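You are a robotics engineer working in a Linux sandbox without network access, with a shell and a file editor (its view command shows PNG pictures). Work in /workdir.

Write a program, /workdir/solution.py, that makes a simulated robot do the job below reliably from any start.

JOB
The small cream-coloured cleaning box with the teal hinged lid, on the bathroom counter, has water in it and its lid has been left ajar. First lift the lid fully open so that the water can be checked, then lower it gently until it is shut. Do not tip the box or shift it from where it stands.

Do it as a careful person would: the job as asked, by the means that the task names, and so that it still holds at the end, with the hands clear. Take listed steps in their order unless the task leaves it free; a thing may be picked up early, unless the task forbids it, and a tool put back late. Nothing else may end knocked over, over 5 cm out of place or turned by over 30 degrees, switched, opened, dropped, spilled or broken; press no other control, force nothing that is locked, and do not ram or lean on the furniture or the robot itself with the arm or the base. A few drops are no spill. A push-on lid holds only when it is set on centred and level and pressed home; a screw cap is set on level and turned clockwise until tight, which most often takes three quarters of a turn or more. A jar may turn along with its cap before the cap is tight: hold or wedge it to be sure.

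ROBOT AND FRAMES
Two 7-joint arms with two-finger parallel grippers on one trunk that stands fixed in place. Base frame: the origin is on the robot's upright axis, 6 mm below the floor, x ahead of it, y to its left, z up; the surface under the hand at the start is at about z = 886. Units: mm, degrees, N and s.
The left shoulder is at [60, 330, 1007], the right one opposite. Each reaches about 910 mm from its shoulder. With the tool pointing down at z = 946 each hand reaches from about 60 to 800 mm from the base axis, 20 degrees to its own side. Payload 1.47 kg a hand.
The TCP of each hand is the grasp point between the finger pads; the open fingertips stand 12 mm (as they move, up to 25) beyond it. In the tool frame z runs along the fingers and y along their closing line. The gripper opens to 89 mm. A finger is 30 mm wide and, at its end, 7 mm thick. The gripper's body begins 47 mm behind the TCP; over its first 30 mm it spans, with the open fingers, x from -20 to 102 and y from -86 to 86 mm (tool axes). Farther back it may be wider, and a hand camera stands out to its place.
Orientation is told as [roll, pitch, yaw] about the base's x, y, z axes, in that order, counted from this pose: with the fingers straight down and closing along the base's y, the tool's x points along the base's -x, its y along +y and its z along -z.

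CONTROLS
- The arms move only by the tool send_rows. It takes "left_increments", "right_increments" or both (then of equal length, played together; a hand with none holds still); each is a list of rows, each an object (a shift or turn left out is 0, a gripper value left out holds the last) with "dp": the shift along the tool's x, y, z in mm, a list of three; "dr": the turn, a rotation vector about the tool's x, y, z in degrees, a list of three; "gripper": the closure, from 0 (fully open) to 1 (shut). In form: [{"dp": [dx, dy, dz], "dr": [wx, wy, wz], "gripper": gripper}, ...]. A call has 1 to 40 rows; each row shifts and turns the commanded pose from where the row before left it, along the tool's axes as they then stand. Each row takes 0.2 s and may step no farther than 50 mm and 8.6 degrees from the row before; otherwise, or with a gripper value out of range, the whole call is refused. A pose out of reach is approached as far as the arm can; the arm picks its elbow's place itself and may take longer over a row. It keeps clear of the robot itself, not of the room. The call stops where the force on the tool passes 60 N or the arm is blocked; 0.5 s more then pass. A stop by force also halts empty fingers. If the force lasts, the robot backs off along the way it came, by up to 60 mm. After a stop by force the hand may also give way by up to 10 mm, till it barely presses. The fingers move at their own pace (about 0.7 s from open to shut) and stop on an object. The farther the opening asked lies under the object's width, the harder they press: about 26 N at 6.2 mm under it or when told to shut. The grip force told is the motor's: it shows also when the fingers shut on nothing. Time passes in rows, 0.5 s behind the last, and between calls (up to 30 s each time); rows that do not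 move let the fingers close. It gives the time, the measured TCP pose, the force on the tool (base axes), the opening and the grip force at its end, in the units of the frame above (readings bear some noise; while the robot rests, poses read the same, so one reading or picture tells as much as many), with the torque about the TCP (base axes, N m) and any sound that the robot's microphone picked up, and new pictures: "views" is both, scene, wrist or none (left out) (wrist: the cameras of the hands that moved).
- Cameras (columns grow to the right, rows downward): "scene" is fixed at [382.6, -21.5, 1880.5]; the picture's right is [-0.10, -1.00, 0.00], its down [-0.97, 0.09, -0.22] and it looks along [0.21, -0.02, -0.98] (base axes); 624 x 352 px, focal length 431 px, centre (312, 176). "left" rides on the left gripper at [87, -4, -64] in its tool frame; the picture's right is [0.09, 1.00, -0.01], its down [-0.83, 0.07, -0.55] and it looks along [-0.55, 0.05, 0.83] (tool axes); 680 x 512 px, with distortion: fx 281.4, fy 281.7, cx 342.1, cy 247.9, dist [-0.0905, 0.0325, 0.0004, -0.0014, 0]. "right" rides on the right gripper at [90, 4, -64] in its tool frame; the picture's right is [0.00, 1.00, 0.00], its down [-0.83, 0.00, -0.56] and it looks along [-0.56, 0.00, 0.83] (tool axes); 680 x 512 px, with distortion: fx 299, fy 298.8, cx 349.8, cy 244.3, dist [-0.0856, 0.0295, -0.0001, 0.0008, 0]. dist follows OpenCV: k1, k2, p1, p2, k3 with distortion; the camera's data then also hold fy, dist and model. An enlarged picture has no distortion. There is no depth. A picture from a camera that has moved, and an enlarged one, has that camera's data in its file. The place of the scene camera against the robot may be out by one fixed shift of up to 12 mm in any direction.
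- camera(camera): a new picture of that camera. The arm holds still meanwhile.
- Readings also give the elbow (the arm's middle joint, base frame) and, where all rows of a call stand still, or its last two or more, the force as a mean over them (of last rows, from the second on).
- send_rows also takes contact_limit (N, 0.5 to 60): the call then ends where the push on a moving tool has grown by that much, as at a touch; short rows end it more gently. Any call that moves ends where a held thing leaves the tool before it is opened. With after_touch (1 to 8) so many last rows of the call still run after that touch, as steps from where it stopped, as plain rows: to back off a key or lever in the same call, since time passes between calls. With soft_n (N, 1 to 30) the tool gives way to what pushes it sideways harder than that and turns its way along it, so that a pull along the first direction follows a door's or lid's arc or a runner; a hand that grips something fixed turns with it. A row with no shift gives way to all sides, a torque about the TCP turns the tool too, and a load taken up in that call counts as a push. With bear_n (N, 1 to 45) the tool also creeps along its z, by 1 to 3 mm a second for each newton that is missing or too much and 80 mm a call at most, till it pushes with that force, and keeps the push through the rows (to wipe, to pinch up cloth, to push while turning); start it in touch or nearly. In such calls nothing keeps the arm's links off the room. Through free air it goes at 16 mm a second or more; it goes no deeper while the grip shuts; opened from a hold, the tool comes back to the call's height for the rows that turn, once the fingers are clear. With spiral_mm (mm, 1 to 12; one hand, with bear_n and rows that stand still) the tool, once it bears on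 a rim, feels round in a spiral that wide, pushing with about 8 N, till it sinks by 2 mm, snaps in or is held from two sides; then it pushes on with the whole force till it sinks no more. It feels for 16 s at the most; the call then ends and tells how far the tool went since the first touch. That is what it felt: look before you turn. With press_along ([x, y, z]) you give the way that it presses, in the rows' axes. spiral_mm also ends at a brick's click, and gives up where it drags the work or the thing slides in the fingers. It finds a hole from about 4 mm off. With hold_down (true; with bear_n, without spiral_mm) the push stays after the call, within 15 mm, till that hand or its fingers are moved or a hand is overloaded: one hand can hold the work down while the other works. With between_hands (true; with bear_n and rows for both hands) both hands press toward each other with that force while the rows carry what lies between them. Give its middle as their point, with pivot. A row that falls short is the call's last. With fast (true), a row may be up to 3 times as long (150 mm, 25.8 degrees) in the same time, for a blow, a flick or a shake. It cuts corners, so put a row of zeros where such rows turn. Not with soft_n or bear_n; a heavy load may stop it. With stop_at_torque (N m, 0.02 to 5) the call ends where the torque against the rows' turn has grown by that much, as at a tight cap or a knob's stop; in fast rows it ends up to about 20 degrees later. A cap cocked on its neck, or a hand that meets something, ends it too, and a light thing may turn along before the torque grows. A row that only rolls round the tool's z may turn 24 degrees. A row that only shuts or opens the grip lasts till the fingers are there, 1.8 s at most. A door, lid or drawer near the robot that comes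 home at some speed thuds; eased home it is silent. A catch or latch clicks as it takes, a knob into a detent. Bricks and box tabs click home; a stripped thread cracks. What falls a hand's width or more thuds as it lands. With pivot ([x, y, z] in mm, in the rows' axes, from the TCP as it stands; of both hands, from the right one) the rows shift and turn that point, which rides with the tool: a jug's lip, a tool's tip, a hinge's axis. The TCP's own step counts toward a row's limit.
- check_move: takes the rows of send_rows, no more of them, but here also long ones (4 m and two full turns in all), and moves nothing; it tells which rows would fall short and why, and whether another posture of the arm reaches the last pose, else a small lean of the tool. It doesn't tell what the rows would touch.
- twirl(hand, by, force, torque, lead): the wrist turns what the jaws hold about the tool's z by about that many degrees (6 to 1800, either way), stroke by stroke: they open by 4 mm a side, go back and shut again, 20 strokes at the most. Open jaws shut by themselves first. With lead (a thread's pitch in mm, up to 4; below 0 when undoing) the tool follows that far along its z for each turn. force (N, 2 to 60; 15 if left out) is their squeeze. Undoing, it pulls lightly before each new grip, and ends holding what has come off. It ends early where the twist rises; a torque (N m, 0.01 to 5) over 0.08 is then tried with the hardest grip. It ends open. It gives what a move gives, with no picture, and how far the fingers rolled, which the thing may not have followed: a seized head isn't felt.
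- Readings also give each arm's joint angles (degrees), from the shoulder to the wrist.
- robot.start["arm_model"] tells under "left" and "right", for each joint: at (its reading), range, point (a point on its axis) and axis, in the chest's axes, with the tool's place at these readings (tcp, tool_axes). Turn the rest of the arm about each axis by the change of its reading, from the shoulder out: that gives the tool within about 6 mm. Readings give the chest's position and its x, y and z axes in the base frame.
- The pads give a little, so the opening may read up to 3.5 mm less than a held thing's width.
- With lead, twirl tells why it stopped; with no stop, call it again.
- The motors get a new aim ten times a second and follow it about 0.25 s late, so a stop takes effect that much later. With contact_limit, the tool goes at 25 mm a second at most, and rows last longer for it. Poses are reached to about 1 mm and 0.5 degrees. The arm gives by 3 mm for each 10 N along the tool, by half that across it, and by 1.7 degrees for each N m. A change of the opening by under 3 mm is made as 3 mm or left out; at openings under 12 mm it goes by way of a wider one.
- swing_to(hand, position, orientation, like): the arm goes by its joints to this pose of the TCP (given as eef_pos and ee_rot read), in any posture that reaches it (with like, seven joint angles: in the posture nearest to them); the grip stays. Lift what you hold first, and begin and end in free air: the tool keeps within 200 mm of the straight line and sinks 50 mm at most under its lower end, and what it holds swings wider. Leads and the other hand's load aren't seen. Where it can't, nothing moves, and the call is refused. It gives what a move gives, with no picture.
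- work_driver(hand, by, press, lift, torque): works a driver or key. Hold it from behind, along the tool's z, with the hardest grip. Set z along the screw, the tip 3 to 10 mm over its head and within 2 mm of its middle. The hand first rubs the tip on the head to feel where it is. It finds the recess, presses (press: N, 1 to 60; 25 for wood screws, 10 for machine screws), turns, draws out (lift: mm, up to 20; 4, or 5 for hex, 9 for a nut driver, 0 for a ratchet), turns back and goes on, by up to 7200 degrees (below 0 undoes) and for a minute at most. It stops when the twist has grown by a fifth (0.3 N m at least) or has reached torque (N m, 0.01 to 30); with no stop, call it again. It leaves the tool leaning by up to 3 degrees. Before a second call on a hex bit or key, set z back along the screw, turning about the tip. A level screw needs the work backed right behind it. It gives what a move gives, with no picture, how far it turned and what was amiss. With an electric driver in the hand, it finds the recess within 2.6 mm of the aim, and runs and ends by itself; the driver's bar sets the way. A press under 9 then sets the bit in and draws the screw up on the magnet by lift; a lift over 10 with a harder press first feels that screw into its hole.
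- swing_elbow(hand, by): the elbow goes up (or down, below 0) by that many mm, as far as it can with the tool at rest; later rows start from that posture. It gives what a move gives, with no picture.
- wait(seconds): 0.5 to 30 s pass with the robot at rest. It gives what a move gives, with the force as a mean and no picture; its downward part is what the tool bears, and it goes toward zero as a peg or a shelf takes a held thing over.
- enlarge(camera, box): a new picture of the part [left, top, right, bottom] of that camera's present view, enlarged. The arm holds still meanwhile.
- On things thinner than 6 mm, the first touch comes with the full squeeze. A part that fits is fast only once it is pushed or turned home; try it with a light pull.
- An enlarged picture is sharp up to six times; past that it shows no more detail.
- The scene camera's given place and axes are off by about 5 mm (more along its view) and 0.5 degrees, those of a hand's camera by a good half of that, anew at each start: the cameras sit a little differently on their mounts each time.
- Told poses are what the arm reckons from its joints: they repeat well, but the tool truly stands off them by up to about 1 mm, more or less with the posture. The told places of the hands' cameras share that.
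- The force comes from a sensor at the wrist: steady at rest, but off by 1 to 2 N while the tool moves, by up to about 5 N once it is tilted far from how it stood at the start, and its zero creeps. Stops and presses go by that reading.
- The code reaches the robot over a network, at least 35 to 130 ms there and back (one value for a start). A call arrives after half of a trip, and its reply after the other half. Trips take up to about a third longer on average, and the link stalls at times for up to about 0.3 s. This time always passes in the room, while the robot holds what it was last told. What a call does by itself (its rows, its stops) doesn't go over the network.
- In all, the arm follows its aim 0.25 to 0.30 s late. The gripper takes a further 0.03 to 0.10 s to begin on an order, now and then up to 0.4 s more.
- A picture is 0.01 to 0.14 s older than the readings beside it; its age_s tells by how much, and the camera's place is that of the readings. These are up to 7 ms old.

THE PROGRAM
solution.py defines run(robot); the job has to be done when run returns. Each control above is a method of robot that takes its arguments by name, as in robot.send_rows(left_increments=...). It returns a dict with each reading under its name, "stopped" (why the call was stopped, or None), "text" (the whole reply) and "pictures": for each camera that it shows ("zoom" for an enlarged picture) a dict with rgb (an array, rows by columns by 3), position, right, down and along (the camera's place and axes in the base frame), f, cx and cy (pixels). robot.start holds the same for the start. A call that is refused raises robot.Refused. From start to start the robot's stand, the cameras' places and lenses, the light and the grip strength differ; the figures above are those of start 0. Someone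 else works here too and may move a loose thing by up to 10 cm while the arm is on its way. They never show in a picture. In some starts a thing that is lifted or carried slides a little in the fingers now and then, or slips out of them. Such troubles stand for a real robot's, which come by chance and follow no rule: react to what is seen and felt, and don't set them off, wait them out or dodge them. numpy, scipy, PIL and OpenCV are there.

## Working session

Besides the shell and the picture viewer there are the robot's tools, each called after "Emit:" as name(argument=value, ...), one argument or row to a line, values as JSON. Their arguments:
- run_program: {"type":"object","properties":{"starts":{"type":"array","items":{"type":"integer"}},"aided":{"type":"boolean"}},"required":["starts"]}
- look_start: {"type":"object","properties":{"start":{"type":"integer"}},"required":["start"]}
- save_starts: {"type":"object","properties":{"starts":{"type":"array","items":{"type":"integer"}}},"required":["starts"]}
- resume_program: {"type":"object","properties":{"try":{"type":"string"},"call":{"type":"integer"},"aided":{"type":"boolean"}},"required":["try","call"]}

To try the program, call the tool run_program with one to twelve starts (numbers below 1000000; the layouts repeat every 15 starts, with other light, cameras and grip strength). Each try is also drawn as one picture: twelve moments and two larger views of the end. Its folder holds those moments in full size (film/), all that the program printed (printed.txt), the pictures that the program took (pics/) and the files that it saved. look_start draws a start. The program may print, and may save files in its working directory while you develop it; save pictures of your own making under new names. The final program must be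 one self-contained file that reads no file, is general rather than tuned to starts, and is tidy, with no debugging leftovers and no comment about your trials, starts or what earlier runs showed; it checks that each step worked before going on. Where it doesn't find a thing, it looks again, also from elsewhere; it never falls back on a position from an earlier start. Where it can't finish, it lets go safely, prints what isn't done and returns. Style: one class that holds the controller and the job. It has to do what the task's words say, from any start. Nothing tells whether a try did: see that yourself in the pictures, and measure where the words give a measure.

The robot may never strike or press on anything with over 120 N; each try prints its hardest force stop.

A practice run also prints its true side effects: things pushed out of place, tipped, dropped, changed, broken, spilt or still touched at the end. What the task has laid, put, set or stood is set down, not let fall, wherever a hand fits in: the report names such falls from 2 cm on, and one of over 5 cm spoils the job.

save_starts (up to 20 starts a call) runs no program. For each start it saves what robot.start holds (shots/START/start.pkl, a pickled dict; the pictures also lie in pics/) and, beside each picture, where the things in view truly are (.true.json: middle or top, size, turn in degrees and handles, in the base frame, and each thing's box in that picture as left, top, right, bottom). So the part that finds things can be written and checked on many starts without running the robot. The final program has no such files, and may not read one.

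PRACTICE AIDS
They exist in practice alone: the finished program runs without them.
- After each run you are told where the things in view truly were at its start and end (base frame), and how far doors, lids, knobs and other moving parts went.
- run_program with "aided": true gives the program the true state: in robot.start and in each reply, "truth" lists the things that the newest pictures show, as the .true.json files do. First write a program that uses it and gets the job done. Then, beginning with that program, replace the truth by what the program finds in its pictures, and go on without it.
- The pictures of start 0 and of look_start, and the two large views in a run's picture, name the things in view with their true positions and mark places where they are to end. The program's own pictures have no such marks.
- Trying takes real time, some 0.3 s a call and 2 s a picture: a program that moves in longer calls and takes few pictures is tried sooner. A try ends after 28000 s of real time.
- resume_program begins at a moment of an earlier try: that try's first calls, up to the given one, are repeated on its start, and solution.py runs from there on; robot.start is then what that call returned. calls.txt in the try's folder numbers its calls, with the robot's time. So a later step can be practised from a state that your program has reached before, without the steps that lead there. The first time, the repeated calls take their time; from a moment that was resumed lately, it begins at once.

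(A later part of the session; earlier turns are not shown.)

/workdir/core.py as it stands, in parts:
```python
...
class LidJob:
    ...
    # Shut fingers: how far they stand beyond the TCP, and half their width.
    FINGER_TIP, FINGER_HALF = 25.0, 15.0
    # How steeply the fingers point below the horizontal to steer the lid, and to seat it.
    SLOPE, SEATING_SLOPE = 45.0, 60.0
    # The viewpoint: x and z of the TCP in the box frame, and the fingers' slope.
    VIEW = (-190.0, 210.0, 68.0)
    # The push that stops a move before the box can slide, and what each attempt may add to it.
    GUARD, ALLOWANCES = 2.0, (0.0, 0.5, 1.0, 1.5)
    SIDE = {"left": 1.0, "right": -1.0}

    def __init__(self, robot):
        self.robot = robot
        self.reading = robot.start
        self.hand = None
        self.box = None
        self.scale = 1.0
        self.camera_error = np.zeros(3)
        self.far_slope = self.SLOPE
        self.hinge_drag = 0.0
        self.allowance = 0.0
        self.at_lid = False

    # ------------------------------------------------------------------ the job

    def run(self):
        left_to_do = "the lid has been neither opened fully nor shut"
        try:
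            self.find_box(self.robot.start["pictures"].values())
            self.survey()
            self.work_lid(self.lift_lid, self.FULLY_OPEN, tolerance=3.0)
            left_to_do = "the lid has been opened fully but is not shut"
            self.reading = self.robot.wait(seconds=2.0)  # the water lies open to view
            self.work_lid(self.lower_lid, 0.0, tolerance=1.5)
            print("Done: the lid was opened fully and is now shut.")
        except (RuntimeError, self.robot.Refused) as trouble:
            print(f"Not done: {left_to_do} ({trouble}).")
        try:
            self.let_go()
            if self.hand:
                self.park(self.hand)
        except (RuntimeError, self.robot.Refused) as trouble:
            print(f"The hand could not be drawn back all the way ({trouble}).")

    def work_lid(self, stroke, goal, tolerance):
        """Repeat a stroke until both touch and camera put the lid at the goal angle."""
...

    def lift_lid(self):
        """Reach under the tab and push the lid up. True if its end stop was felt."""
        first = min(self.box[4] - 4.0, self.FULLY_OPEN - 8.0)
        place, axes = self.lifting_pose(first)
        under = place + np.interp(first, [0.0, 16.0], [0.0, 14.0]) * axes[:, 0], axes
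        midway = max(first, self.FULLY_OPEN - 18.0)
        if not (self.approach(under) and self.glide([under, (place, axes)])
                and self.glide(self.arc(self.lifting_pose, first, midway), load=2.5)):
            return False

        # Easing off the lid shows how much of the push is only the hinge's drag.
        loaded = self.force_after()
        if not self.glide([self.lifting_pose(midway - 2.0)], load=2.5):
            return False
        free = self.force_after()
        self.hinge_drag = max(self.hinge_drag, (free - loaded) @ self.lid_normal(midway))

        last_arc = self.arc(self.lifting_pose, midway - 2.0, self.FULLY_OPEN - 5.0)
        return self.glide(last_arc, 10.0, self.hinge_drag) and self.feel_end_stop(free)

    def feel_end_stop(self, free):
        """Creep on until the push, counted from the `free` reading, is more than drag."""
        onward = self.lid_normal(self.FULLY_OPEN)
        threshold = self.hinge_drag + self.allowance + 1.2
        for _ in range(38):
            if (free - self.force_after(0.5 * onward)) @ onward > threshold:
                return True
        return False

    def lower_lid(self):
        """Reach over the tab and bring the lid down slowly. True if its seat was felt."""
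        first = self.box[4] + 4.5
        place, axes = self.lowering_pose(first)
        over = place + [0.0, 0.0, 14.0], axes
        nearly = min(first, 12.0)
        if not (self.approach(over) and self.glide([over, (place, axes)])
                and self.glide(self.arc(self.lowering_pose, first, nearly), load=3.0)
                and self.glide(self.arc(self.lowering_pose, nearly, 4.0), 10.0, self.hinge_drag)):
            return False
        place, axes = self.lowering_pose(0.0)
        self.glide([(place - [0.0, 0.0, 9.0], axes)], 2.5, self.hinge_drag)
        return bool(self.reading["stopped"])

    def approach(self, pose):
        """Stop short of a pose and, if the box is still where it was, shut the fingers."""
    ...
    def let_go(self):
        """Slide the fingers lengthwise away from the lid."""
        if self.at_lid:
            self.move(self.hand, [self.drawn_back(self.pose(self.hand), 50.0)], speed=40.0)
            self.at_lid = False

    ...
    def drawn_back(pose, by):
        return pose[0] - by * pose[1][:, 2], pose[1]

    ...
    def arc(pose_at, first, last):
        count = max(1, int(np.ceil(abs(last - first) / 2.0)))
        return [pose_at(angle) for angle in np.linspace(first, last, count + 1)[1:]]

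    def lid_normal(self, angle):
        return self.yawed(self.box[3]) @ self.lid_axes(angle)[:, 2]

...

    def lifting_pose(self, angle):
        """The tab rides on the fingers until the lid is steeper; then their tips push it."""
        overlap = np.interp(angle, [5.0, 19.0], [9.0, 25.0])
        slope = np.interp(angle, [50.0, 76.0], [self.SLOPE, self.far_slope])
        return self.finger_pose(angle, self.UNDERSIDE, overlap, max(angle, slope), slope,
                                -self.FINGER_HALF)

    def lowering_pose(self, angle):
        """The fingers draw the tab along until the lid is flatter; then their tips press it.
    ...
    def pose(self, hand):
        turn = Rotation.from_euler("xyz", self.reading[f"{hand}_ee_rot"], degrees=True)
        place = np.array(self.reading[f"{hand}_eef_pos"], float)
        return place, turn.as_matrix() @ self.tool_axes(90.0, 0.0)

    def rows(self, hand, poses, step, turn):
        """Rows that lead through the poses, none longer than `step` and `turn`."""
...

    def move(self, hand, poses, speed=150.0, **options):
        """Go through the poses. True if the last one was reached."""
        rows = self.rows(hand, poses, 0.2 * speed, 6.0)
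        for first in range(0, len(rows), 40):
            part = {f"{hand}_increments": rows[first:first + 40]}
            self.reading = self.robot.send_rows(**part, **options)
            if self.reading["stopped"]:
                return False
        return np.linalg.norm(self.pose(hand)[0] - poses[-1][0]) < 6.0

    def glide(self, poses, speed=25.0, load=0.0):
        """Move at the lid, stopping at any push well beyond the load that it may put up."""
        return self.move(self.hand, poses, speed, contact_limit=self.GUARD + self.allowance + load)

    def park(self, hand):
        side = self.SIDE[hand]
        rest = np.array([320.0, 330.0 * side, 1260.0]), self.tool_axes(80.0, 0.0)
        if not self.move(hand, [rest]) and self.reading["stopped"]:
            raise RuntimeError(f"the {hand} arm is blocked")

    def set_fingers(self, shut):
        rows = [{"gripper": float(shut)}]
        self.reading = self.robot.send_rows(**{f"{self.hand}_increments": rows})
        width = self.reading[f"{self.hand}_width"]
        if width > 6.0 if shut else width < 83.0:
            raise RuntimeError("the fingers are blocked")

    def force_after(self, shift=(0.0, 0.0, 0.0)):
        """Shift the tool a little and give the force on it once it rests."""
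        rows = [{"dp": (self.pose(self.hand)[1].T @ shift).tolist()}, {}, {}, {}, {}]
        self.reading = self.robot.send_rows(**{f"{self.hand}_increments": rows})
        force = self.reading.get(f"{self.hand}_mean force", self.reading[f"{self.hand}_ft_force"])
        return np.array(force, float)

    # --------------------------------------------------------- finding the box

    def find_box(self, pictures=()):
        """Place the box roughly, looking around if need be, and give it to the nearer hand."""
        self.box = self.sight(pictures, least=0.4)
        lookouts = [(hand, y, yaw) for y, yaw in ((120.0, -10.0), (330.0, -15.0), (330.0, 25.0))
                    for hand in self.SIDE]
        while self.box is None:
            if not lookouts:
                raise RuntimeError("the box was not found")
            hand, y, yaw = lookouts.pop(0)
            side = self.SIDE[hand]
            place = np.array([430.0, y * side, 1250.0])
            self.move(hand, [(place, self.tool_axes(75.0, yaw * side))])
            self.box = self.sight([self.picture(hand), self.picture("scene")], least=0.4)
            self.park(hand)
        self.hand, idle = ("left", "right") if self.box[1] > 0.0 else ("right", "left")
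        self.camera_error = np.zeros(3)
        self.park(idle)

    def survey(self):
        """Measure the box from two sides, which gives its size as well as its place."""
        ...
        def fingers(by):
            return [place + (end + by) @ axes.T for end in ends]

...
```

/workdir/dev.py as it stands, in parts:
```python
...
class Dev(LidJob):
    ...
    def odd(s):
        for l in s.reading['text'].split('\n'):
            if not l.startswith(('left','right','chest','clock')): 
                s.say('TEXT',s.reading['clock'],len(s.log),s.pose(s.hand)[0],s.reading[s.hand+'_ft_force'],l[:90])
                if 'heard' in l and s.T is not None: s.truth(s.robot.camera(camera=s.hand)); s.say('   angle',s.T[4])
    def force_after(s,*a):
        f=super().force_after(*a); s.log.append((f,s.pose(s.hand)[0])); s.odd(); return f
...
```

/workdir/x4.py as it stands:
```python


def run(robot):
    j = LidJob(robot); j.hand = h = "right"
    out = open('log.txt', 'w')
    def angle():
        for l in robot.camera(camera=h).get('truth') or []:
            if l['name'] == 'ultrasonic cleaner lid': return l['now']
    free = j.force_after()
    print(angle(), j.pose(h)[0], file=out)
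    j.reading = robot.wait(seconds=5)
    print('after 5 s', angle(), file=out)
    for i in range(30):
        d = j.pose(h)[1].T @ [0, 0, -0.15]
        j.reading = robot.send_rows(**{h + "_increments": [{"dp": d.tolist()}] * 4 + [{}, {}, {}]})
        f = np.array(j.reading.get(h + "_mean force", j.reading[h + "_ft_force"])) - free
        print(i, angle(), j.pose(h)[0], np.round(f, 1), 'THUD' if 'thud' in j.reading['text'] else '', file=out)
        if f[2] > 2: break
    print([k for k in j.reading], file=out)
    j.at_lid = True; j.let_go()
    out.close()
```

Emit:
resume_program(
  try="023_start105",
  call=58,
  aided=true,
)

```text
start 105: the program ran to its end; ended at 159 s after 45 calls; force stops 0; side effects: none; picture: runs/024_start105/film.png
truly, at the start (base frame, mm): ultrasonic cleaner lid middle [632.0, -42.0, 1021.0], turned to 25.0 degrees (shut 0.0, open 98.0); dental retainer middle [472.0, 100.0, 890.0], turned -13.0 degrees; toothbrush middle [487.0, 233.0, 894.0], turned -95.0 degrees; ultraviolet steriliser start button middle [567.0, 176.0, 918.0], slid to -0.0 (shut 0.0, open 3.0); spectacles middle [452.0, -42.0, 906.0], turned -79.0 degrees; toothbrush middle [522.0, 273.0, 894.0], turned -90.0 degrees; steriliser lid middle [636.0, 258.0, 935.0], turned to -0.0 degrees (shut 0.0, open 100.0); ultrasonic cleaner start button middle [539.0, -93.0, 933.0], slid to -0.0 (shut 0.0, open 3.0); ultraviolet steriliser plug middle [745.0, 123.0, 1041.0], turned -92.0 degrees; ultraviolet steriliser middle [617.0, 259.0, 908.0], turned -92.0 degrees; ultrasonic cleaner middle [602.0, -41.0, 938.0], turned -92.0 degrees
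truly, at the end (base frame, mm): ultrasonic cleaner lid middle [627.0, -42.0, 995.0], turned to -0.0 degrees (shut 0.0, open 98.0); ultrasonic cleaner start button middle [539.0, -93.0, 933.0], slid to -0.0 (shut 0.0, open 3.0); ultrasonic cleaner middle [602.0, -41.0, 938.0], turned -92.0 degrees; spectacles middle [452.0, -42.0, 906.0], turned -79.0 degrees; dental retainer middle [472.0, 100.0, 890.0], turned -13.0 degrees; ultrasonic cleaner plug middle [732.0, -186.0, 1041.0], turned -92.0 degrees; silver bangle middle [469.0, -202.0, 890.0], turned -6.0 degrees; ultrasonic cleaner cord middle [697.0, -181.0, 929.0]; ultraviolet steriliser plug middle [745.0, 123.0, 1041.0], turned -92.0 degrees; ultraviolet steriliser start button middle [567.0, 176.0, 918.0], slid to -0.0 (shut 0.0, open 3.0); ultraviolet steriliser cord middle [707.0, 121.0, 927.0]; facial steamer switch middle [548.0, -313.0, 930.0], slid to 0.0 (shut 0.0, open 12.0); facial steamer middle [602.0, -301.0, 971.0], turned -92.0 degrees; tablet middle [434.0, -301.0, 892.0], turned -43.0 degrees; toothbrush middle [487.0, 233.0, 894.0], turned -95.0 degrees; styling gel tube middle [793.0, -234.0, 1185.0], turned -65.0 degrees
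truly, parts that move: ultrasonic cleaner lid turns from 0 (shut) to 98 (open) degrees: 25 at the start, -0 to 98 on the way, -0 at the end; ultraviolet steriliser start button slides from 0 (shut) to 3 (open) mm: -0 at the start, -0 to -0 on the way, -0 at the end; steriliser lid turns from 0 (shut) to 100 (open) degrees: -0 at the start, -0 to -0 on the way, -0 at the end; ultrasonic cleaner start button slides from 0 (shut) to 3 (open) mm: -0 at the start, -0 to -0 on the way, -0 at the end; electric toothbrush button slides from 0 (shut) to 3 (open) mm: -0 at the start, -0 to -0 on the way, -0 at the end; facial steamer switch slides from 0 (shut) to 12 (open) mm: 0 at the start, 0 to 0 on the way, 0 at the end; face wash bottle flip lid turns from 0 (shut) to 150 (open) degrees: -0 at the start, -0 to -0 on the way, -0 at the end; hand lotion pump bottle pump slides from 0 (shut) to 12 (open) mm: -0 at the start, -0 to -0 on the way, -0 at the end
```

```bash
cd /workdir && cp final.py solution.py; d=$(ls -d runs/* | tail -1); echo $d; cat $d/log.txt
```

```text
runs/024_start105
4.1 [ 561.4  -40.3 1034.5]
after 5 s 4.1
0 4.1 [ 561.5  -40.3 1034.5] [0. 0. 0.] 
1 3.6 [ 560.6  -40.5 1033.5] [0.  0.1 0.1] 
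2 3.6 [ 560.6  -40.5 1033.4] [0.  0.1 0.1] 
3 3.3 [ 560.5  -40.7 1032.6] [-0.   0.1  0.1] 
4 3.3 [ 560.5  -40.6 1032.6] [-0.   0.1  0.1] 
5 2.8 [ 560.6  -40.4 1031.6] [-0.   0.1 -0. ] 
6 2.4 [ 560.5  -40.6 1030.5] [0.  0.2 0. ] 
7 2.4 [ 560.5  -40.6 1030.6] [0.  0.1 0. ] 
8 1.8 [ 559.4  -39.7 1029.6] [-0.1 -0.1  0. ] 
9 1.8 [ 559.4  -39.7 1029.6] [-0.1 -0.1  0. ] 
10 1.5 [ 559.3  -39.7 1028.5] [-0.2 -0.1  0. ] 
11 1.5 [ 559.3  -39.7 1028.5] [-0.2 -0.   0. ] 
12 1.1 [ 559.3  -39.6 1027.5] [-0.1 -0.1 -0. ] 
13 1.1 [ 559.3  -39.6 1027.5] [-0.1 -0.1 -0. ] 
14 0.6 [ 559.3  -39.8 1026.8] [-0.   0.  -0.1] 
15 0.2 [ 558.3  -39.8 1025.4] [ 0.1  0.  -0.2] 
16 0.2 [ 558.3  -39.8 1025.4] [ 0.1  0.  -0.2] 
17 -0.0 [ 558.4  -39.7 1025. ] [0.1 0.2 0.5] 
18 -0.0 [ 558.4  -39.7 1025. ] [0.5 0.4 1. ] 
19 -0.0 [ 558.4  -39.7 1025. ] [0.3 0.  2.3] 
['stopped', 'text', 'clock', 'left_eef_pos', 'left_ee_rot', 'left_ft_force', 'left_mean force', 'left_ft_torque', 'left_width', 'left_gripper_force', 'left_joint angles', 'left_elbow', 'right_eef_pos', 'right_ee_rot', 'right_ft_force', 'right_mean force', 'right_ft_torque', 'right_width', 'right_gripper_force', 'right_joint angles', 'right_elbow', "right joints allow a turn about the tool's z of", 'chest position', 'chest axes', 'truth', 'pictures']
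```

```bash
cd /workdir && python - <<'E'
s=open('x4.py').read()
s=s.replace("""    j.reading = robot.wait(seconds=5)
    print('after 5 s', angle(), file=out)
""","")
s=s.replace("range(30)","range(44)")
s=s.replace("[0, 0, -0.15]","[0, 2.0 * (-1) ** i, -0.3]").replace("* 4 + [{}, {}, {}]","+ [{}, {}, {}]")
s=s.replace("    print([k for k in j.reading], file=out)\n","")
open('x5.py','w').write(s)
E
cat core.py x5.py > solution.py
```

```text
(no output)
```

Emit:
resume_program(
  try="023_start105",
  call=58,
  aided=true,
)

```text
start 105: the program ran to its end; ended at 166 s after 75 calls; force stops 0; side effects: none; picture: runs/025_start105/film.png
truly, at the start (base frame, mm): ultrasonic cleaner lid middle [632.0, -42.0, 1021.0], turned to 25.0 degrees (shut 0.0, open 98.0); dental retainer middle [472.0, 100.0, 890.0], turned -13.0 degrees; toothbrush middle [487.0, 233.0, 894.0], turned -95.0 degrees; ultraviolet steriliser start button middle [567.0, 176.0, 918.0], slid to -0.0 (shut 0.0, open 3.0); spectacles middle [452.0, -42.0, 906.0], turned -79.0 degrees; toothbrush middle [522.0, 273.0, 894.0], turned -90.0 degrees; steriliser lid middle [636.0, 258.0, 935.0], turned to -0.0 degrees (shut 0.0, open 100.0); ultrasonic cleaner start button middle [539.0, -93.0, 933.0], slid to -0.0 (shut 0.0, open 3.0); ultraviolet steriliser plug middle [745.0, 123.0, 1041.0], turned -92.0 degrees; ultraviolet steriliser middle [617.0, 259.0, 908.0], turned -92.0 degrees; ultrasonic cleaner middle [602.0, -41.0, 938.0], turned -92.0 degrees
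truly, at the end (base frame, mm): ultrasonic cleaner lid middle [627.0, -42.0, 995.0], turned to -0.0 degrees (shut 0.0, open 98.0); ultrasonic cleaner start button middle [539.0, -93.0, 933.0], slid to -0.0 (shut 0.0, open 3.0); ultrasonic cleaner middle [602.0, -41.0, 938.0], turned -92.0 degrees; spectacles middle [452.0, -42.0, 906.0], turned -79.0 degrees; dental retainer middle [472.0, 100.0, 890.0], turned -13.0 degrees; ultrasonic cleaner plug middle [732.0, -186.0, 1041.0], turned -92.0 degrees; silver bangle middle [469.0, -202.0, 890.0], turned -6.0 degrees; ultrasonic cleaner cord middle [697.0, -181.0, 929.0]; ultraviolet steriliser plug middle [745.0, 123.0, 1041.0], turned -92.0 degrees; ultraviolet steriliser start button middle [567.0, 176.0, 918.0], slid to -0.0 (shut 0.0, open 3.0); ultraviolet steriliser cord middle [707.0, 121.0, 927.0]; facial steamer switch middle [548.0, -313.0, 930.0], slid to 0.0 (shut 0.0, open 12.0); facial steamer middle [602.0, -301.0, 971.0], turned -92.0 degrees; toothbrush middle [487.0, 233.0, 894.0], turned -95.0 degrees; styling gel tube middle [793.0, -234.0, 1185.0], turned -65.0 degrees; steriliser lid middle [636.0, 258.0, 935.0], turned to -0.0 degrees (shut 0.0, open 100.0)
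truly, parts that move: ultrasonic cleaner lid turns from 0 (shut) to 98 (open) degrees: 25 at the start, -0 to 25 on the way, -0 at the end; ultraviolet steriliser start button slides from 0 (shut) to 3 (open) mm: -0 at the start, -0 to -0 on the way, -0 at the end; steriliser lid turns from 0 (shut) to 100 (open) degrees: -0 at the start, -0 to -0 on the way, -0 at the end; ultrasonic cleaner start button slides from 0 (shut) to 3 (open) mm: -0 at the start, -0 to -0 on the way, -0 at the end; facial steamer switch slides from 0 (shut) to 12 (open) mm: 0 at the start, 0 to 0 on the way, 0 at the end
```

```bash
cd /workdir && cp final.py solution.py; d=$(ls -d runs/* | tail -1); echo $d; cat $d/log.txt
```

```text
runs/025_start105
4.1 [ 561.4  -40.3 1034.5]
0 4.1 [ 561.   -38.3 1034.6] [ 0.  -0.1 -0.1] 
1 4.1 [ 561.4  -40.5 1034.4] [-0.1 -0.2 -0.2] 
2 3.6 [ 561.1  -38.6 1033.6] [ 0.  -0.1 -0.2] 
3 3.6 [ 561.5  -40.4 1033.6] [-0.1 -0.2 -0.2] 
4 3.6 [ 561.1  -38.2 1033.7] [ 0.  -0.3 -0.3] 
5 3.2 [ 561.6  -40.2 1032.7] [ 0.1 -0.1 -0.1] 
6 3.2 [ 561.   -38.2 1032.7] [ 0.1 -0.1 -0.2] 
7 3.2 [ 561.4  -40.2 1032.8] [ 0.1 -0.  -0.1] 
8 2.9 [ 561.2  -38.2 1032.3] [ 0.1 -0.1 -0.3] 
9 2.9 [ 561.6  -40.2 1031.4] [ 0.1  0.1 -0.2] 
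10 2.8 [ 561.3  -38.2 1031.4] [-0.  -0.1 -0.1] 
11 2.8 [ 561.4  -40.3 1031.3] [-0.   0.1 -0.1] 
12 2.8 [ 561.1  -38.2 1031.3] [-0.   0.  -0.2] 
13 2.3 [ 561.3  -40.1 1030.5] [ 0.1  0.1 -0.1] 
14 2.3 [ 561.3  -38.2 1030.3] [ 0.1  0.1 -0.1] 
15 2.3 [ 561.5  -40.5 1030.4] [-0.1  0.  -0.1] 
16 2.3 [ 561.3  -38.2 1030.6] [ 0.   0.  -0.2] 
17 1.8 [ 561.7  -40.1 1029.4] [ 0.1  0.1 -0.1] 
18 1.8 [ 561.2  -38.3 1029.4] [ 0.  -0.  -0.2] 
19 1.8 [ 561.4  -40.4 1029.3] [-0.1 -0.  -0.3] 
20 1.3 [ 561.4  -38.4 1028.5] [-0.2 -0.1 -0.2] 
21 1.3 [ 561.7  -40.5 1028.6] [-0.1 -0.1 -0.1] 
22 1.3 [ 561.5  -38.1 1028.4] [-0.1  0.  -0.2] 
23 0.9 [ 561.5  -40.4 1027.5] [-0.1  0.1 -0.1] 
24 0.9 [ 561.6  -38.4 1027.5] [-0.1 -0.1 -0.2] 
25 0.9 [ 561.7  -40.3 1027.4] [-0.1 -0.  -0.2] 
26 0.5 [ 561.2  -38.3 1026.5] [-0.1 -0.  -0.2] 
27 0.5 [ 561.6  -40.3 1026.5] [-0.1  0.2 -0.1] 
28 0.5 [ 561.5  -38.1 1026.5] [-0.   0.2 -0.2] 
29 0.5 [ 561.1  -40.3 1026.1] [-0.1  0.1 -0.2] 
30 0.5 [ 561.   -38.3 1025.9] [ 0.   0.1 -0.2] 
31 -0.0 [ 561.   -40.7 1025.2] [-0.1  0.3 -0.1] 
32 -0.0 [ 561.   -38.4 1025.1] [-0.   0.2 -0.2] 
33 -0.0 [ 561.3  -40.5 1025.5] [-0.   0.2 -0.2] 
34 -0.0 [ 561.   -38.6 1024.9] [ 0.2 -0.6  1.5] 
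35 -0.0 [ 561.   -38.6 1024.8] [1.  1.3 2.4] 
```

```bash
cd /workdir && cat > x6.py <<'E'


def run(robot):
    j = LidJob(robot); j.hand = h = "right"; idle = "left"
    def say(*a): print(*a, file=open('log.txt', 'a'))
    def truth():
        for l in robot.camera(camera=h).get('truth') or []:
            if l['name'] == 'ultrasonic cleaner lid':
                return np.array([*l['pivot'], np.degrees(np.arctan2(-l['axis'][0], l['axis'][1])), l['now']])
    j.box = truth(); home = j.box.copy(); sign = 1
    for step, pace in ((1, 0), (2, 0), (2, 10), (2, 15), (2, 25), (1, 25)):
        for slope in (60, 52, 49, 46):
            j.SEATING_SLOPE = slope
            j.at_lid = True; j.let_go()
            under = j.lifting_pose(-3.0)
            ok = j.move(h, [j.drawn_back(under, 50.0)]) and j.glide([under]) and j.glide(j.arc(j.lifting_pose, -3.0, 8.0), load=1.0)
            j.at_lid = True; j.let_go()
            t = truth()
            if not ok or t[4] < 4 or np.abs(t - home)[:3].max() > 1:
                say('lift failed', ok, j.reading['stopped'], t); return
            over = j.lowering_pose(t[4] + 5)
            j.move(h, [j.drawn_back(over, 50.0)]); j.glide([over]); j.glide(j.arc(j.lowering_pose, t[4] + 5, 2.5), 10.0)
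            free = j.force_after(); thud = False; fs = []
            for i in range(12):
                d = j.pose(h)[1].T @ [0, 0, -step]; sign = -sign; c = j.reading['clock']
                j.reading = robot.send_rows(**{h + "_increments": [{"dp": d.tolist()}, {}, {}, {}],
                                               idle + "_increments": [{"dp": [0, sign * pace, 0]}, {}, {}, {}]}, contact_limit=6.0)
                f = np.array(j.reading.get(h + "_mean force", j.reading[h + "_ft_force"])) - free
                thud |= 'thud' in j.reading['text']; fs.append(round(float(f[2]), 1))
                if f[2] > 1.2 or j.reading['stopped']: break
            say(step, pace, slope, 'THUD' if thud else 'silent', fs, 'call s', round(j.reading['clock'] - c, 1), (j.reading['stopped'] or '')[:30])
    j.at_lid = True; j.let_go(); say(truth() - home)
E
cat core.py x6.py > solution.py
```

```text
(no output)
```

Emit:
resume_program(
  try="023_start105",
  call=58,
  aided=true,
)

```text
start 105: the program ran to its end; ended at 116 s after 7 calls; force stops 0; side effects: none; picture: runs/026_start105/film.png
truly, at the start (base frame, mm): ultrasonic cleaner lid middle [632.0, -42.0, 1021.0], turned to 25.0 degrees (shut 0.0, open 98.0); dental retainer middle [472.0, 100.0, 890.0], turned -13.0 degrees; toothbrush middle [487.0, 233.0, 894.0], turned -95.0 degrees; ultraviolet steriliser start button middle [567.0, 176.0, 918.0], slid to -0.0 (shut 0.0, open 3.0); spectacles middle [452.0, -42.0, 906.0], turned -79.0 degrees; toothbrush middle [522.0, 273.0, 894.0], turned -90.0 degrees; steriliser lid middle [636.0, 258.0, 935.0], turned to -0.0 degrees (shut 0.0, open 100.0); ultrasonic cleaner start button middle [539.0, -93.0, 933.0], slid to -0.0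 (shut 0.0, open 3.0); ultraviolet steriliser plug middle [745.0, 123.0, 1041.0], turned -92.0 degrees; ultraviolet steriliser middle [617.0, 259.0, 908.0], turned -92.0 degrees; ultrasonic cleaner middle [602.0, -41.0, 938.0], turned -92.0 degrees
truly, at the end (base frame, mm): ultrasonic cleaner lid middle [628.0, -42.0, 1001.0], turned to 5.9 degrees (shut 0.0, open 98.0); ultrasonic cleaner start button middle [539.0, -93.0, 933.0], slid to -0.0 (shut 0.0, open 3.0); spectacles middle [452.0, -42.0, 906.0], turned -79.0 degrees; ultrasonic cleaner middle [602.0, -41.0, 938.0], turned -92.0 degrees; dental retainer middle [472.0, 100.0, 890.0], turned -13.0 degrees; silver bangle middle [469.0, -202.0, 890.0], turned -6.0 degrees; ultraviolet steriliser start button middle [567.0, 176.0, 918.0], slid to -0.0 (shut 0.0, open 3.0); ultrasonic cleaner cord middle [697.0, -181.0, 929.0]; ultrasonic cleaner plug middle [732.0, -186.0, 1041.0], turned -92.0 degrees; ultraviolet steriliser cord middle [707.0, 121.0, 927.0]; ultraviolet steriliser plug middle [745.0, 123.0, 1041.0], turned -92.0 degrees; facial steamer switch middle [548.0, -313.0, 930.0], slid to 0.0 (shut 0.0, open 12.0); facial steamer middle [602.0, -301.0, 971.0], turned -92.0 degrees; toothbrush middle [487.0, 233.0, 894.0], turned -95.0 degrees; steriliser lid middle [636.0, 258.0, 935.0], turned to -0.0 degrees (shut 0.0, open 100.0); ultraviolet steriliser middle [617.0, 259.0, 908.0], turned -92.0 degrees
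truly, parts that move: ultrasonic cleaner lid turns from 0 (shut) to 98 (open) degrees: 25 at the start, 4.1 to 25 on the way, 5.9 at the end; ultraviolet steriliser start button slides from 0 (shut) to 3 (open) mm: -0 at the start, -0 to -0 on the way, -0 at the end; steriliser lid turns from 0 (shut) to 100 (open) degrees: -0 at the start, -0 to -0 on the way, -0 at the end; ultrasonic cleaner start button slides from 0 (shut) to 3 (open) mm: -0 at the start, -0 to -0 on the way, -0 at the end; facial steamer switch slides from 0 (shut) to 12 (open) mm: 0 at the start, 0 to 0 on the way, 0 at the end
```

```bash
cd /workdir && cp final.py solution.py; d=$(ls -d runs/* | tail -1); echo $d; cat $d/log.txt
```

```text
runs/026_start105
lift failed False None [690.         -44.         997.          -2.29061004   5.9       ]
```

```bash
cd /workdir && cat runs/026_start105/calls.txt | tail -8; grep -i "FAILED\|^TEXT" runs/020_start57/log.txt | cut -c1-330 | head -12; python - <<'E'
s=open('x6.py').read()
s=s.replace("""            j.at_lid = True; j.let_go()
            t = truth()
            if not ok or t[4] < 4""","""            if not ok: say('  stop', j.reading['stopped'], j.reading[h + '_ft_force'], j.reading[h + '_ft_torque'], j.pose(h)[0] - j.lifting_pose(8.0)[0], j.reading[h + '_joint angles'])
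            j.at_lid = True; j.let_go()
            t = truth()
            if t[4] < 4""")
open('x6.py','w').write(s)
E
cat core.py x6.py > solution.py
```

```text
58 105.5 s send_rows
59 105.6 s camera
60 107.6 s send_rows
61 108.9 s send_rows
62 111.5 s send_rows
63 113.4 s send_rows
64 115.6 s send_rows
65 115.7 s camera
TEXT 140.4 18 [ 590.7   76.3 1025.9] [-0.7, -1.1, 0.5] stopped in row 29 (left hand): the force on the tool changed by as much as was asked; the 
MOVE FAILED stopped in row 7 (left hand): the force on the tool changed by as much as was asked; the commanded pose now lies on the row's line, as far along as the tool got [-3.9 -0.2 -4.5] [46.6, -1.5, -14.7, 125.9, -58.7, 29.7, -97.8] [-1.5, -1.9, -0.9]
TEXT 172.1 18 [ 563.    73.3 1004.8] [-1.5, -1.9, -0.9] stopped in row 7 (left hand): the force on the tool changed by as much as was asked; the c
MOVE FAILED stopped in row 6 (left hand): the force on the tool changed by as much as was asked; the commanded pose now lies on the row's line, as far along as the tool got [-11.7  -0.1 -13.9] [46.0, -1.5, -14.3, 125.5, -58.1, 29.8, -98.9] [-1.3, -1.6, -1.0]
TEXT 192.9 18 [ 565.3   74.3 1007.5] [-1.3, -1.6, -1.0] stopped in row 6 (left hand): the force on the tool changed by as much as was asked; the c
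MOVE FAILED stopped in row 6 (left hand): the force on the tool changed by as much as was asked; the commanded pose now lies on the row's line, as far along as the tool got [-100.    -8.   -98.5] [45.4, -1.3, -13.7, 124.6, -56.7, 30.2, -100.2] [-1.2, -1.6, -1.3]
TEXT 212.0 18 [ 568.4   73.1 1013.3] [-1.2, -1.6, -1.3] stopped in row 6 (left hand): the force on the tool changed by as much as was asked; the c
TEXT 316.9 18 [ 590.6   76.3 1025.8] [-0.7, -1.3, 0.5] stopped in row 29 (left hand): the force on the tool changed by as much as was asked; the 
```

Emit:
resume_program(
  try="023_start105",
  call=58,
  aided=true,
)

```text
start 105: the program ran to its end; ended at 794 s after 377 calls; force stops 0; side effects: none; picture: runs/027_start105/film.png
truly, at the start (base frame, mm): ultrasonic cleaner lid middle [632.0, -42.0, 1021.0], turned to 25.0 degrees (shut 0.0, open 98.0); dental retainer middle [472.0, 100.0, 890.0], turned -13.0 degrees; toothbrush middle [487.0, 233.0, 894.0], turned -95.0 degrees; ultraviolet steriliser start button middle [567.0, 176.0, 918.0], slid to -0.0 (shut 0.0, open 3.0); spectacles middle [452.0, -42.0, 906.0], turned -79.0 degrees; toothbrush middle [522.0, 273.0, 894.0], turned -90.0 degrees; steriliser lid middle [636.0, 258.0, 935.0], turned to -0.0 degrees (shut 0.0, open 100.0); ultrasonic cleaner start button middle [539.0, -93.0, 933.0], slid to -0.0 (shut 0.0, open 3.0); ultraviolet steriliser plug middle [745.0, 123.0, 1041.0], turned -92.0 degrees; ultraviolet steriliser middle [617.0, 259.0, 908.0], turned -92.0 degrees; ultrasonic cleaner middle [602.0, -41.0, 938.0], turned -92.0 degrees
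truly, at the end (base frame, mm): ultrasonic cleaner lid middle [629.0, -41.0, 998.0], turned to 3.2 degrees (shut 0.0, open 98.0); ultrasonic cleaner start button middle [540.0, -92.0, 933.0], slid to -0.0 (shut 0.0, open 3.0); spectacles middle [452.0, -42.0, 906.0], turned -79.0 degrees; ultrasonic cleaner middle [604.0, -40.0, 938.0], turned -93.0 degrees; dental retainer middle [472.0, 100.0, 890.0], turned -13.0 degrees; silver bangle middle [469.0, -202.0, 890.0], turned -6.0 degrees; ultraviolet steriliser start button middle [567.0, 176.0, 918.0], slid to -0.0 (shut 0.0, open 3.0); ultrasonic cleaner cord middle [698.0, -181.0, 929.0]; ultrasonic cleaner plug middle [732.0, -186.0, 1041.0], turned -92.0 degrees; ultraviolet steriliser cord middle [707.0, 121.0, 927.0]; ultraviolet steriliser plug middle [745.0, 123.0, 1041.0], turned -92.0 degrees; facial steamer switch middle [548.0, -313.0, 930.0], slid to 0.0 (shut 0.0, open 12.0); facial steamer middle [602.0, -301.0, 971.0], turned -92.0 degrees; toothbrush middle [487.0, 233.0, 894.0], turned -95.0 degrees; steriliser lid middle [636.0, 258.0, 935.0], turned to -0.0 degrees (shut 0.0, open 100.0); ultraviolet steriliser middle [617.0, 259.0, 908.0], turned -92.0 degrees
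truly, parts that move: ultrasonic cleaner lid turns from 0 (shut) to 98 (open) degrees: 25 at the start, -0 to 25 on the way, 3.2 at the end; ultraviolet steriliser start button slides from 0 (shut) to 3 (open) mm: -0 at the start, -0 to -0 on the way, -0 at the end; steriliser lid turns from 0 (shut) to 100 (open) degrees: -0 at the start, -0 to -0 on the way, -0 at the end; ultrasonic cleaner start button slides from 0 (shut) to 3 (open) mm: -0 at the start, -0 to -0 on the way, -0 at the end; facial steamer switch slides from 0 (shut) to 12 (open) mm: 0 at the start, 0 to 0 on the way, 0 at the end
```

```bash
cd /workdir && cp final.py solution.py; d=$(ls -d runs/* | tail -1); echo $d; grep "^  stop" $d/log.txt | cut -c1-400 | head -3; grep -c "^  stop" $d/log.txt; grep -v "^  stop" $d/log.txt
```

```text
runs/027_start105
  stop stopped in row 6 (right hand): the force on the tool changed by as much as was asked; the commanded pose now lies on the row's line, as far along as the tool got [-0.6, -1.2, 0.0] [0.11, -0.03, 0.11] [-3.14495598  0.74979824 -5.61976896] [43.6, -2.2, -5.8, 126.4, -58.2, 32.7, -95.3]
  stop stopped in row 6 (right hand): the force on the tool changed by as much as was asked; the commanded pose now lies on the row's line, as far along as the tool got [-0.5, -1.0, -0.1] [0.09, -0.05, 0.09] [-3.54495598  0.94979824 -4.61976896] [41.6, -2.5, -3.9, 126.7, -58.6, 32.2, -95.5]
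  stop stopped in row 6 (right hand): the force on the tool changed by as much as was asked; the commanded pose now lies on the row's line, as far along as the tool got [-0.5, -1.2, 0.1] [0.12, -0.02, 0.13] [-3.34495598  0.84979824 -3.91976896] [40.0, -2.4, -2.1, 126.5, -59.0, 32.8, -95.0]
24
1 0 60 silent [0.0, -0.0, -0.0, 0.0, 0.0, -0.0, -0.1, 0.3, 2.1] call s 1.4 
1 0 52 silent [0.1, -0.1, -0.1, -0.2, -0.2, -0.2, -0.2, 0.7, 2.2] call s 1.4 
1 0 49 silent [0.1, 0.1, 0.1, -0.0, 0.0, 0.1, 0.2, 1.9] call s 1.4 
1 0 46 silent [0.1, 0.1, 0.0, 0.1, 0.0, -0.0, 0.0, 0.9, 2.4] call s 1.5 
2 0 60 THUD [-0.1, -0.0, -0.0, 0.0, 2.4] call s 1.5 
2 0 52 THUD [-0.1, -0.0, -0.1, -0.2, 2.4] call s 1.4 
2 0 49 THUD [-0.1, -0.3, -0.2, -0.0, 2.4] call s 1.5 
2 0 46 THUD [-0.1, 0.1, 0.1, 0.0, 2.4] call s 1.4 
2 10 60 silent [0.1, -0.0, 0.0, 1.0, 3.3] call s 1.7 
2 10 52 silent [-0.1, -0.2, 0.1, 1.1, 3.4] call s 1.6 
2 10 49 silent [0.1, -0.1, -0.0, 0.9, 3.3] call s 1.7 
2 10 46 silent [0.1, 0.1, 0.2, 1.3] call s 1.6 
2 15 60 silent [0.1, 0.1, 0.2, 0.4, 3.2] call s 1.8 
2 15 52 silent [0.0, -0.1, -0.1, -0.1, 2.8] call s 1.8 
2 15 49 silent [-0.1, -0.1, 0.0, 0.3, 3.2] call s 1.8 
2 15 46 silent [0.1, 0.1, 0.1, 0.0, 3.1] call s 1.8 
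2 25 60 silent [0.0, -0.0, -0.2, -0.2, 2.2] call s 2.2 
2 25 52 silent [-0.1, -0.0, -0.1, 0.9, 3.5] call s 2.3 
2 25 49 silent [0.2, 0.1, 0.1, 0.3, 3.3] call s 2.3 
2 25 46 silent [0.0, 0.1, 0.2, 0.5, 3.2] call s 2.2 
1 25 60 silent [-0.0, -0.1, -0.1, 0.0, -0.0, 0.0, 0.1, 1.5] call s 2.2 
1 25 52 silent [0.0, 0.0, 0.1, 0.1, 0.0, -0.0, -0.1, 0.0, 2.1] call s 2.2 
1 25 49 silent [0.0, -0.1, -0.2, -0.3, -0.3, -0.3, -0.3, 0.7, 2.4] call s 2.2 
lift failed False None [691.         -44.         997.          -2.86240523   3.2       ]
```

```bash
cd /workdir && cp core.py core_v2.py && python - <<'E'
s=open('core.py').read()
def rep(a,b):
    global s
    assert s.count(a)==1,a
    s=s.replace(a,b)
def between(a,b,new):
    global s
    i=s.index(a); k=s.index(b,i)
    s=s[:i]+new+s[k:]

rep("""        self.hand = None
        self.box = None
""","""        self.hand = self.idle_hand = None
        self.box = None
""")
rep("""        self.at_lid = False

    # ------------------------------------------------------------------ the job""","""        self.at_lid = False
        self.heard_thud = False

    # ------------------------------------------------------------------ the job""")
rep("""            print("Done: the lid was opened fully and is now shut.")
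""","""            manner = "with a thud on the way" if self.heard_thud else "silently"
            print(f"Done: the lid was opened fully and then shut, {manner}.")
""")
between("    def lift_lid(self):","    def lower_lid(self):",'''    def lift_lid(self):
        """Reach under the tab and push the lid up. True if its end stop was felt."""
        first = min(self.box[4] - 4.0, self.FULLY_OPEN - 8.0)
        if first < 17.5:
            self.widen_gap(first)
            return False
        place, axes = self.lifting_pose(first)
        under = place + 14.0 * axes[:, 0], axes
        midway = max(first, self.FULLY_OPEN - 18.0)
        if not (self.approach(under) and self.glide([under, (place, axes)])
                and self.glide(self.arc(self.lifting_pose, first, midway), load=2.5)):
            return False

        # Easing off the lid shows how much of the push is only the hinge's drag.
        loaded = self.resting_force()
        if not self.glide([self.lifting_pose(midway - 2.0)], load=2.5):
            return False
        free = self.resting_force()
        self.hinge_drag = max(self.hinge_drag, (free - loaded) @ self.lid_normal(midway))

        last_arc = self.arc(self.lifting_pose, midway - 2.0, self.FULLY_OPEN - 5.0)
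        return (self.glide(last_arc, 10.0, self.hinge_drag)
                and self.feel_end(self.lid_normal(self.FULLY_OPEN), free, push=1.2))

    def widen_gap(self, first):
        """Raise a nearly shut lid by the end of its tab, to make room for the fingers."""
        def pose_at(angle):  # sliding outward, the fingers cannot wedge
            return self.lifting_pose(angle, overlap=np.interp(angle, [first, 28.0], [11.0, 7.0]))

        if self.approach(pose_at(first)) and self.glide([pose_at(first)]):
            self.glide(self.arc(pose_at, first, 28.0), load=2.5)

''')
rep("""        if not (self.approach(over) and self.glide([over, (place, axes)])
                and self.glide(self.arc(self.lowering_pose, first, nearly), load=3.0)
                and self.glide(self.arc(self.lowering_pose, nearly, 4.0), 10.0, self.hinge_drag)):
            return False
        place, axes = self.lowering_pose(0.0)
        self.glide([(place - [0.0, 0.0, 9.0], axes)], 2.5, self.hinge_drag)
        return bool(self.reading["stopped"])
""",'''        return (self.approach(over) and self.glide([over, (place, axes)])
                and self.glide(self.arc(self.lowering_pose, first, nearly), load=3.0)
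                and self.glide(self.arc(self.lowering_pose, nearly, 3.5), 10.0, self.hinge_drag)
                and self.feel_end(-self.lid_normal(0.0), self.resting_force(), push=2.2))

    def feel_end(self, onward, before, push):
        """Creep on by millimetres until the force has grown by `push` more than drag explains.

        The arm makes no smaller step, and in a row of the usual length even that one can
        thud the lid home. So the idle hand sways in free air, which draws the row out.
        """
        for count in range(19):
            step = {"dp": (self.pose(self.hand)[1].T @ onward).tolist()}
            sway = {"dp": [0.0, 20.0 * (-1) ** count, 0.0]}
            self.send({self.hand: [step, *self.PAUSE], self.idle_hand: [sway, *self.PAUSE]},
                      contact_limit=3.0 * self.GUARD)
            growth = (before - self.force()) @ onward
            if self.reading["stopped"] or growth > self.hinge_drag + self.allowance + push:
                return True
        return False
''')
rep("""    def lifting_pose(self, angle):
""","""    def lifting_pose(self, angle, overlap=25.0):
""")
rep("""        overlap = np.interp(angle, [5.0, 19.0], [9.0, 25.0])
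""","")
rep("""    SIDE = {"left": 1.0, "right": -1.0}
""","""    # Rows that stand still, over which the force is averaged.
    PAUSE = ({},) * 4
    SIDE = {"left": 1.0, "right": -1.0}
""")
rep("""    def move(self, hand, poses, speed=150.0, **options):
""","""    def send(self, rows_by_hand, **options):
        increments = {f"{hand}_increments": list(rows) for hand, rows in rows_by_hand.items()}
        self.reading = self.robot.send_rows(**increments, **options)
        self.heard_thud |= "thud" in self.reading["text"]

    def move(self, hand, poses, speed=150.0, **options):
""")
rep("""            part = {f"{hand}_increments": rows[first:first + 40]}
            self.reading = self.robot.send_rows(**part, **options)
""","""            self.send({hand: rows[first:first + 40]}, **options)
""")
rep("""        rows = [{"gripper": float(shut)}]
        self.reading = self.robot.send_rows(**{f"{self.hand}_increments": rows})
""","""        self.send({self.hand: [{"gripper": float(shut)}]})
""")
between("    def force_after(self","    # --------------------------------------------------------- finding",'''    def force(self):
        force = self.reading.get(f"{self.hand}_mean force", self.reading[f"{self.hand}_ft_force"])
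        return np.array(force, float)

    def resting_force(self):
        self.send({self.hand: self.PAUSE})
        return self.force()

''')
rep("""        self.hand, idle = ("left", "right") if""","""        self.hand, self.idle_hand = ("left", "right") if""")
rep("self.park(idle)","self.park(self.idle_hand)")
open('core.py','w').write(s)

s=open('dev.py').read()
between("    def force_after(s,*a):","def run(robot):",'''    def force(s):
        f=super().force(); s.log.append((f,s.pose(s.hand)[0])); s.odd(); return f
    def feel_end(s,d,free,push):
        s.log=[]; p=s.pose(s.hand)[0]; ok=super().feel_end(d,free,push); th=s.hinge_drag
        s.say('FEEL',ok,round(th,2),np.array([(free-f)@d for f,_ in s.log]),'went',round((s.log[-1][1]-p)@d,1))
        if s.T is not None:
            r=s.robot.camera(camera=s.hand)
            s.say('TRUE',[(x.get('now'),x.get('pivot'),x.get('tilt'),x.get('foot_top_z')) for x in r['truth'] if x['name'] in('ultrasonic cleaner','ultrasonic cleaner lid')])
        return ok
''')
open('dev.py','w').write(s)
open('x7.py','w').write('''
def run(robot):
    d=Dev(robot); d.truth(robot.start); a=d.T; d.run(); d.say('END',d.T-a)
    d.survey(); d.work_lid(d.lift_lid,98.0,3.0); d.work_lid(d.lower_lid,0.0,1.5); d.park(d.hand); d.say('END2',d.T-a,d.heard_thud)
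''')
E
awk '{ if (length($0)>100) print FILENAME": "FNR": "length($0) }' core.py; grep -n "force_after\|feel_end_stop" core.py dev.py; cat core.py dev.py x7.py > solution.py && python -m py_compile solution.py && echo ok
```

```text
ok
```

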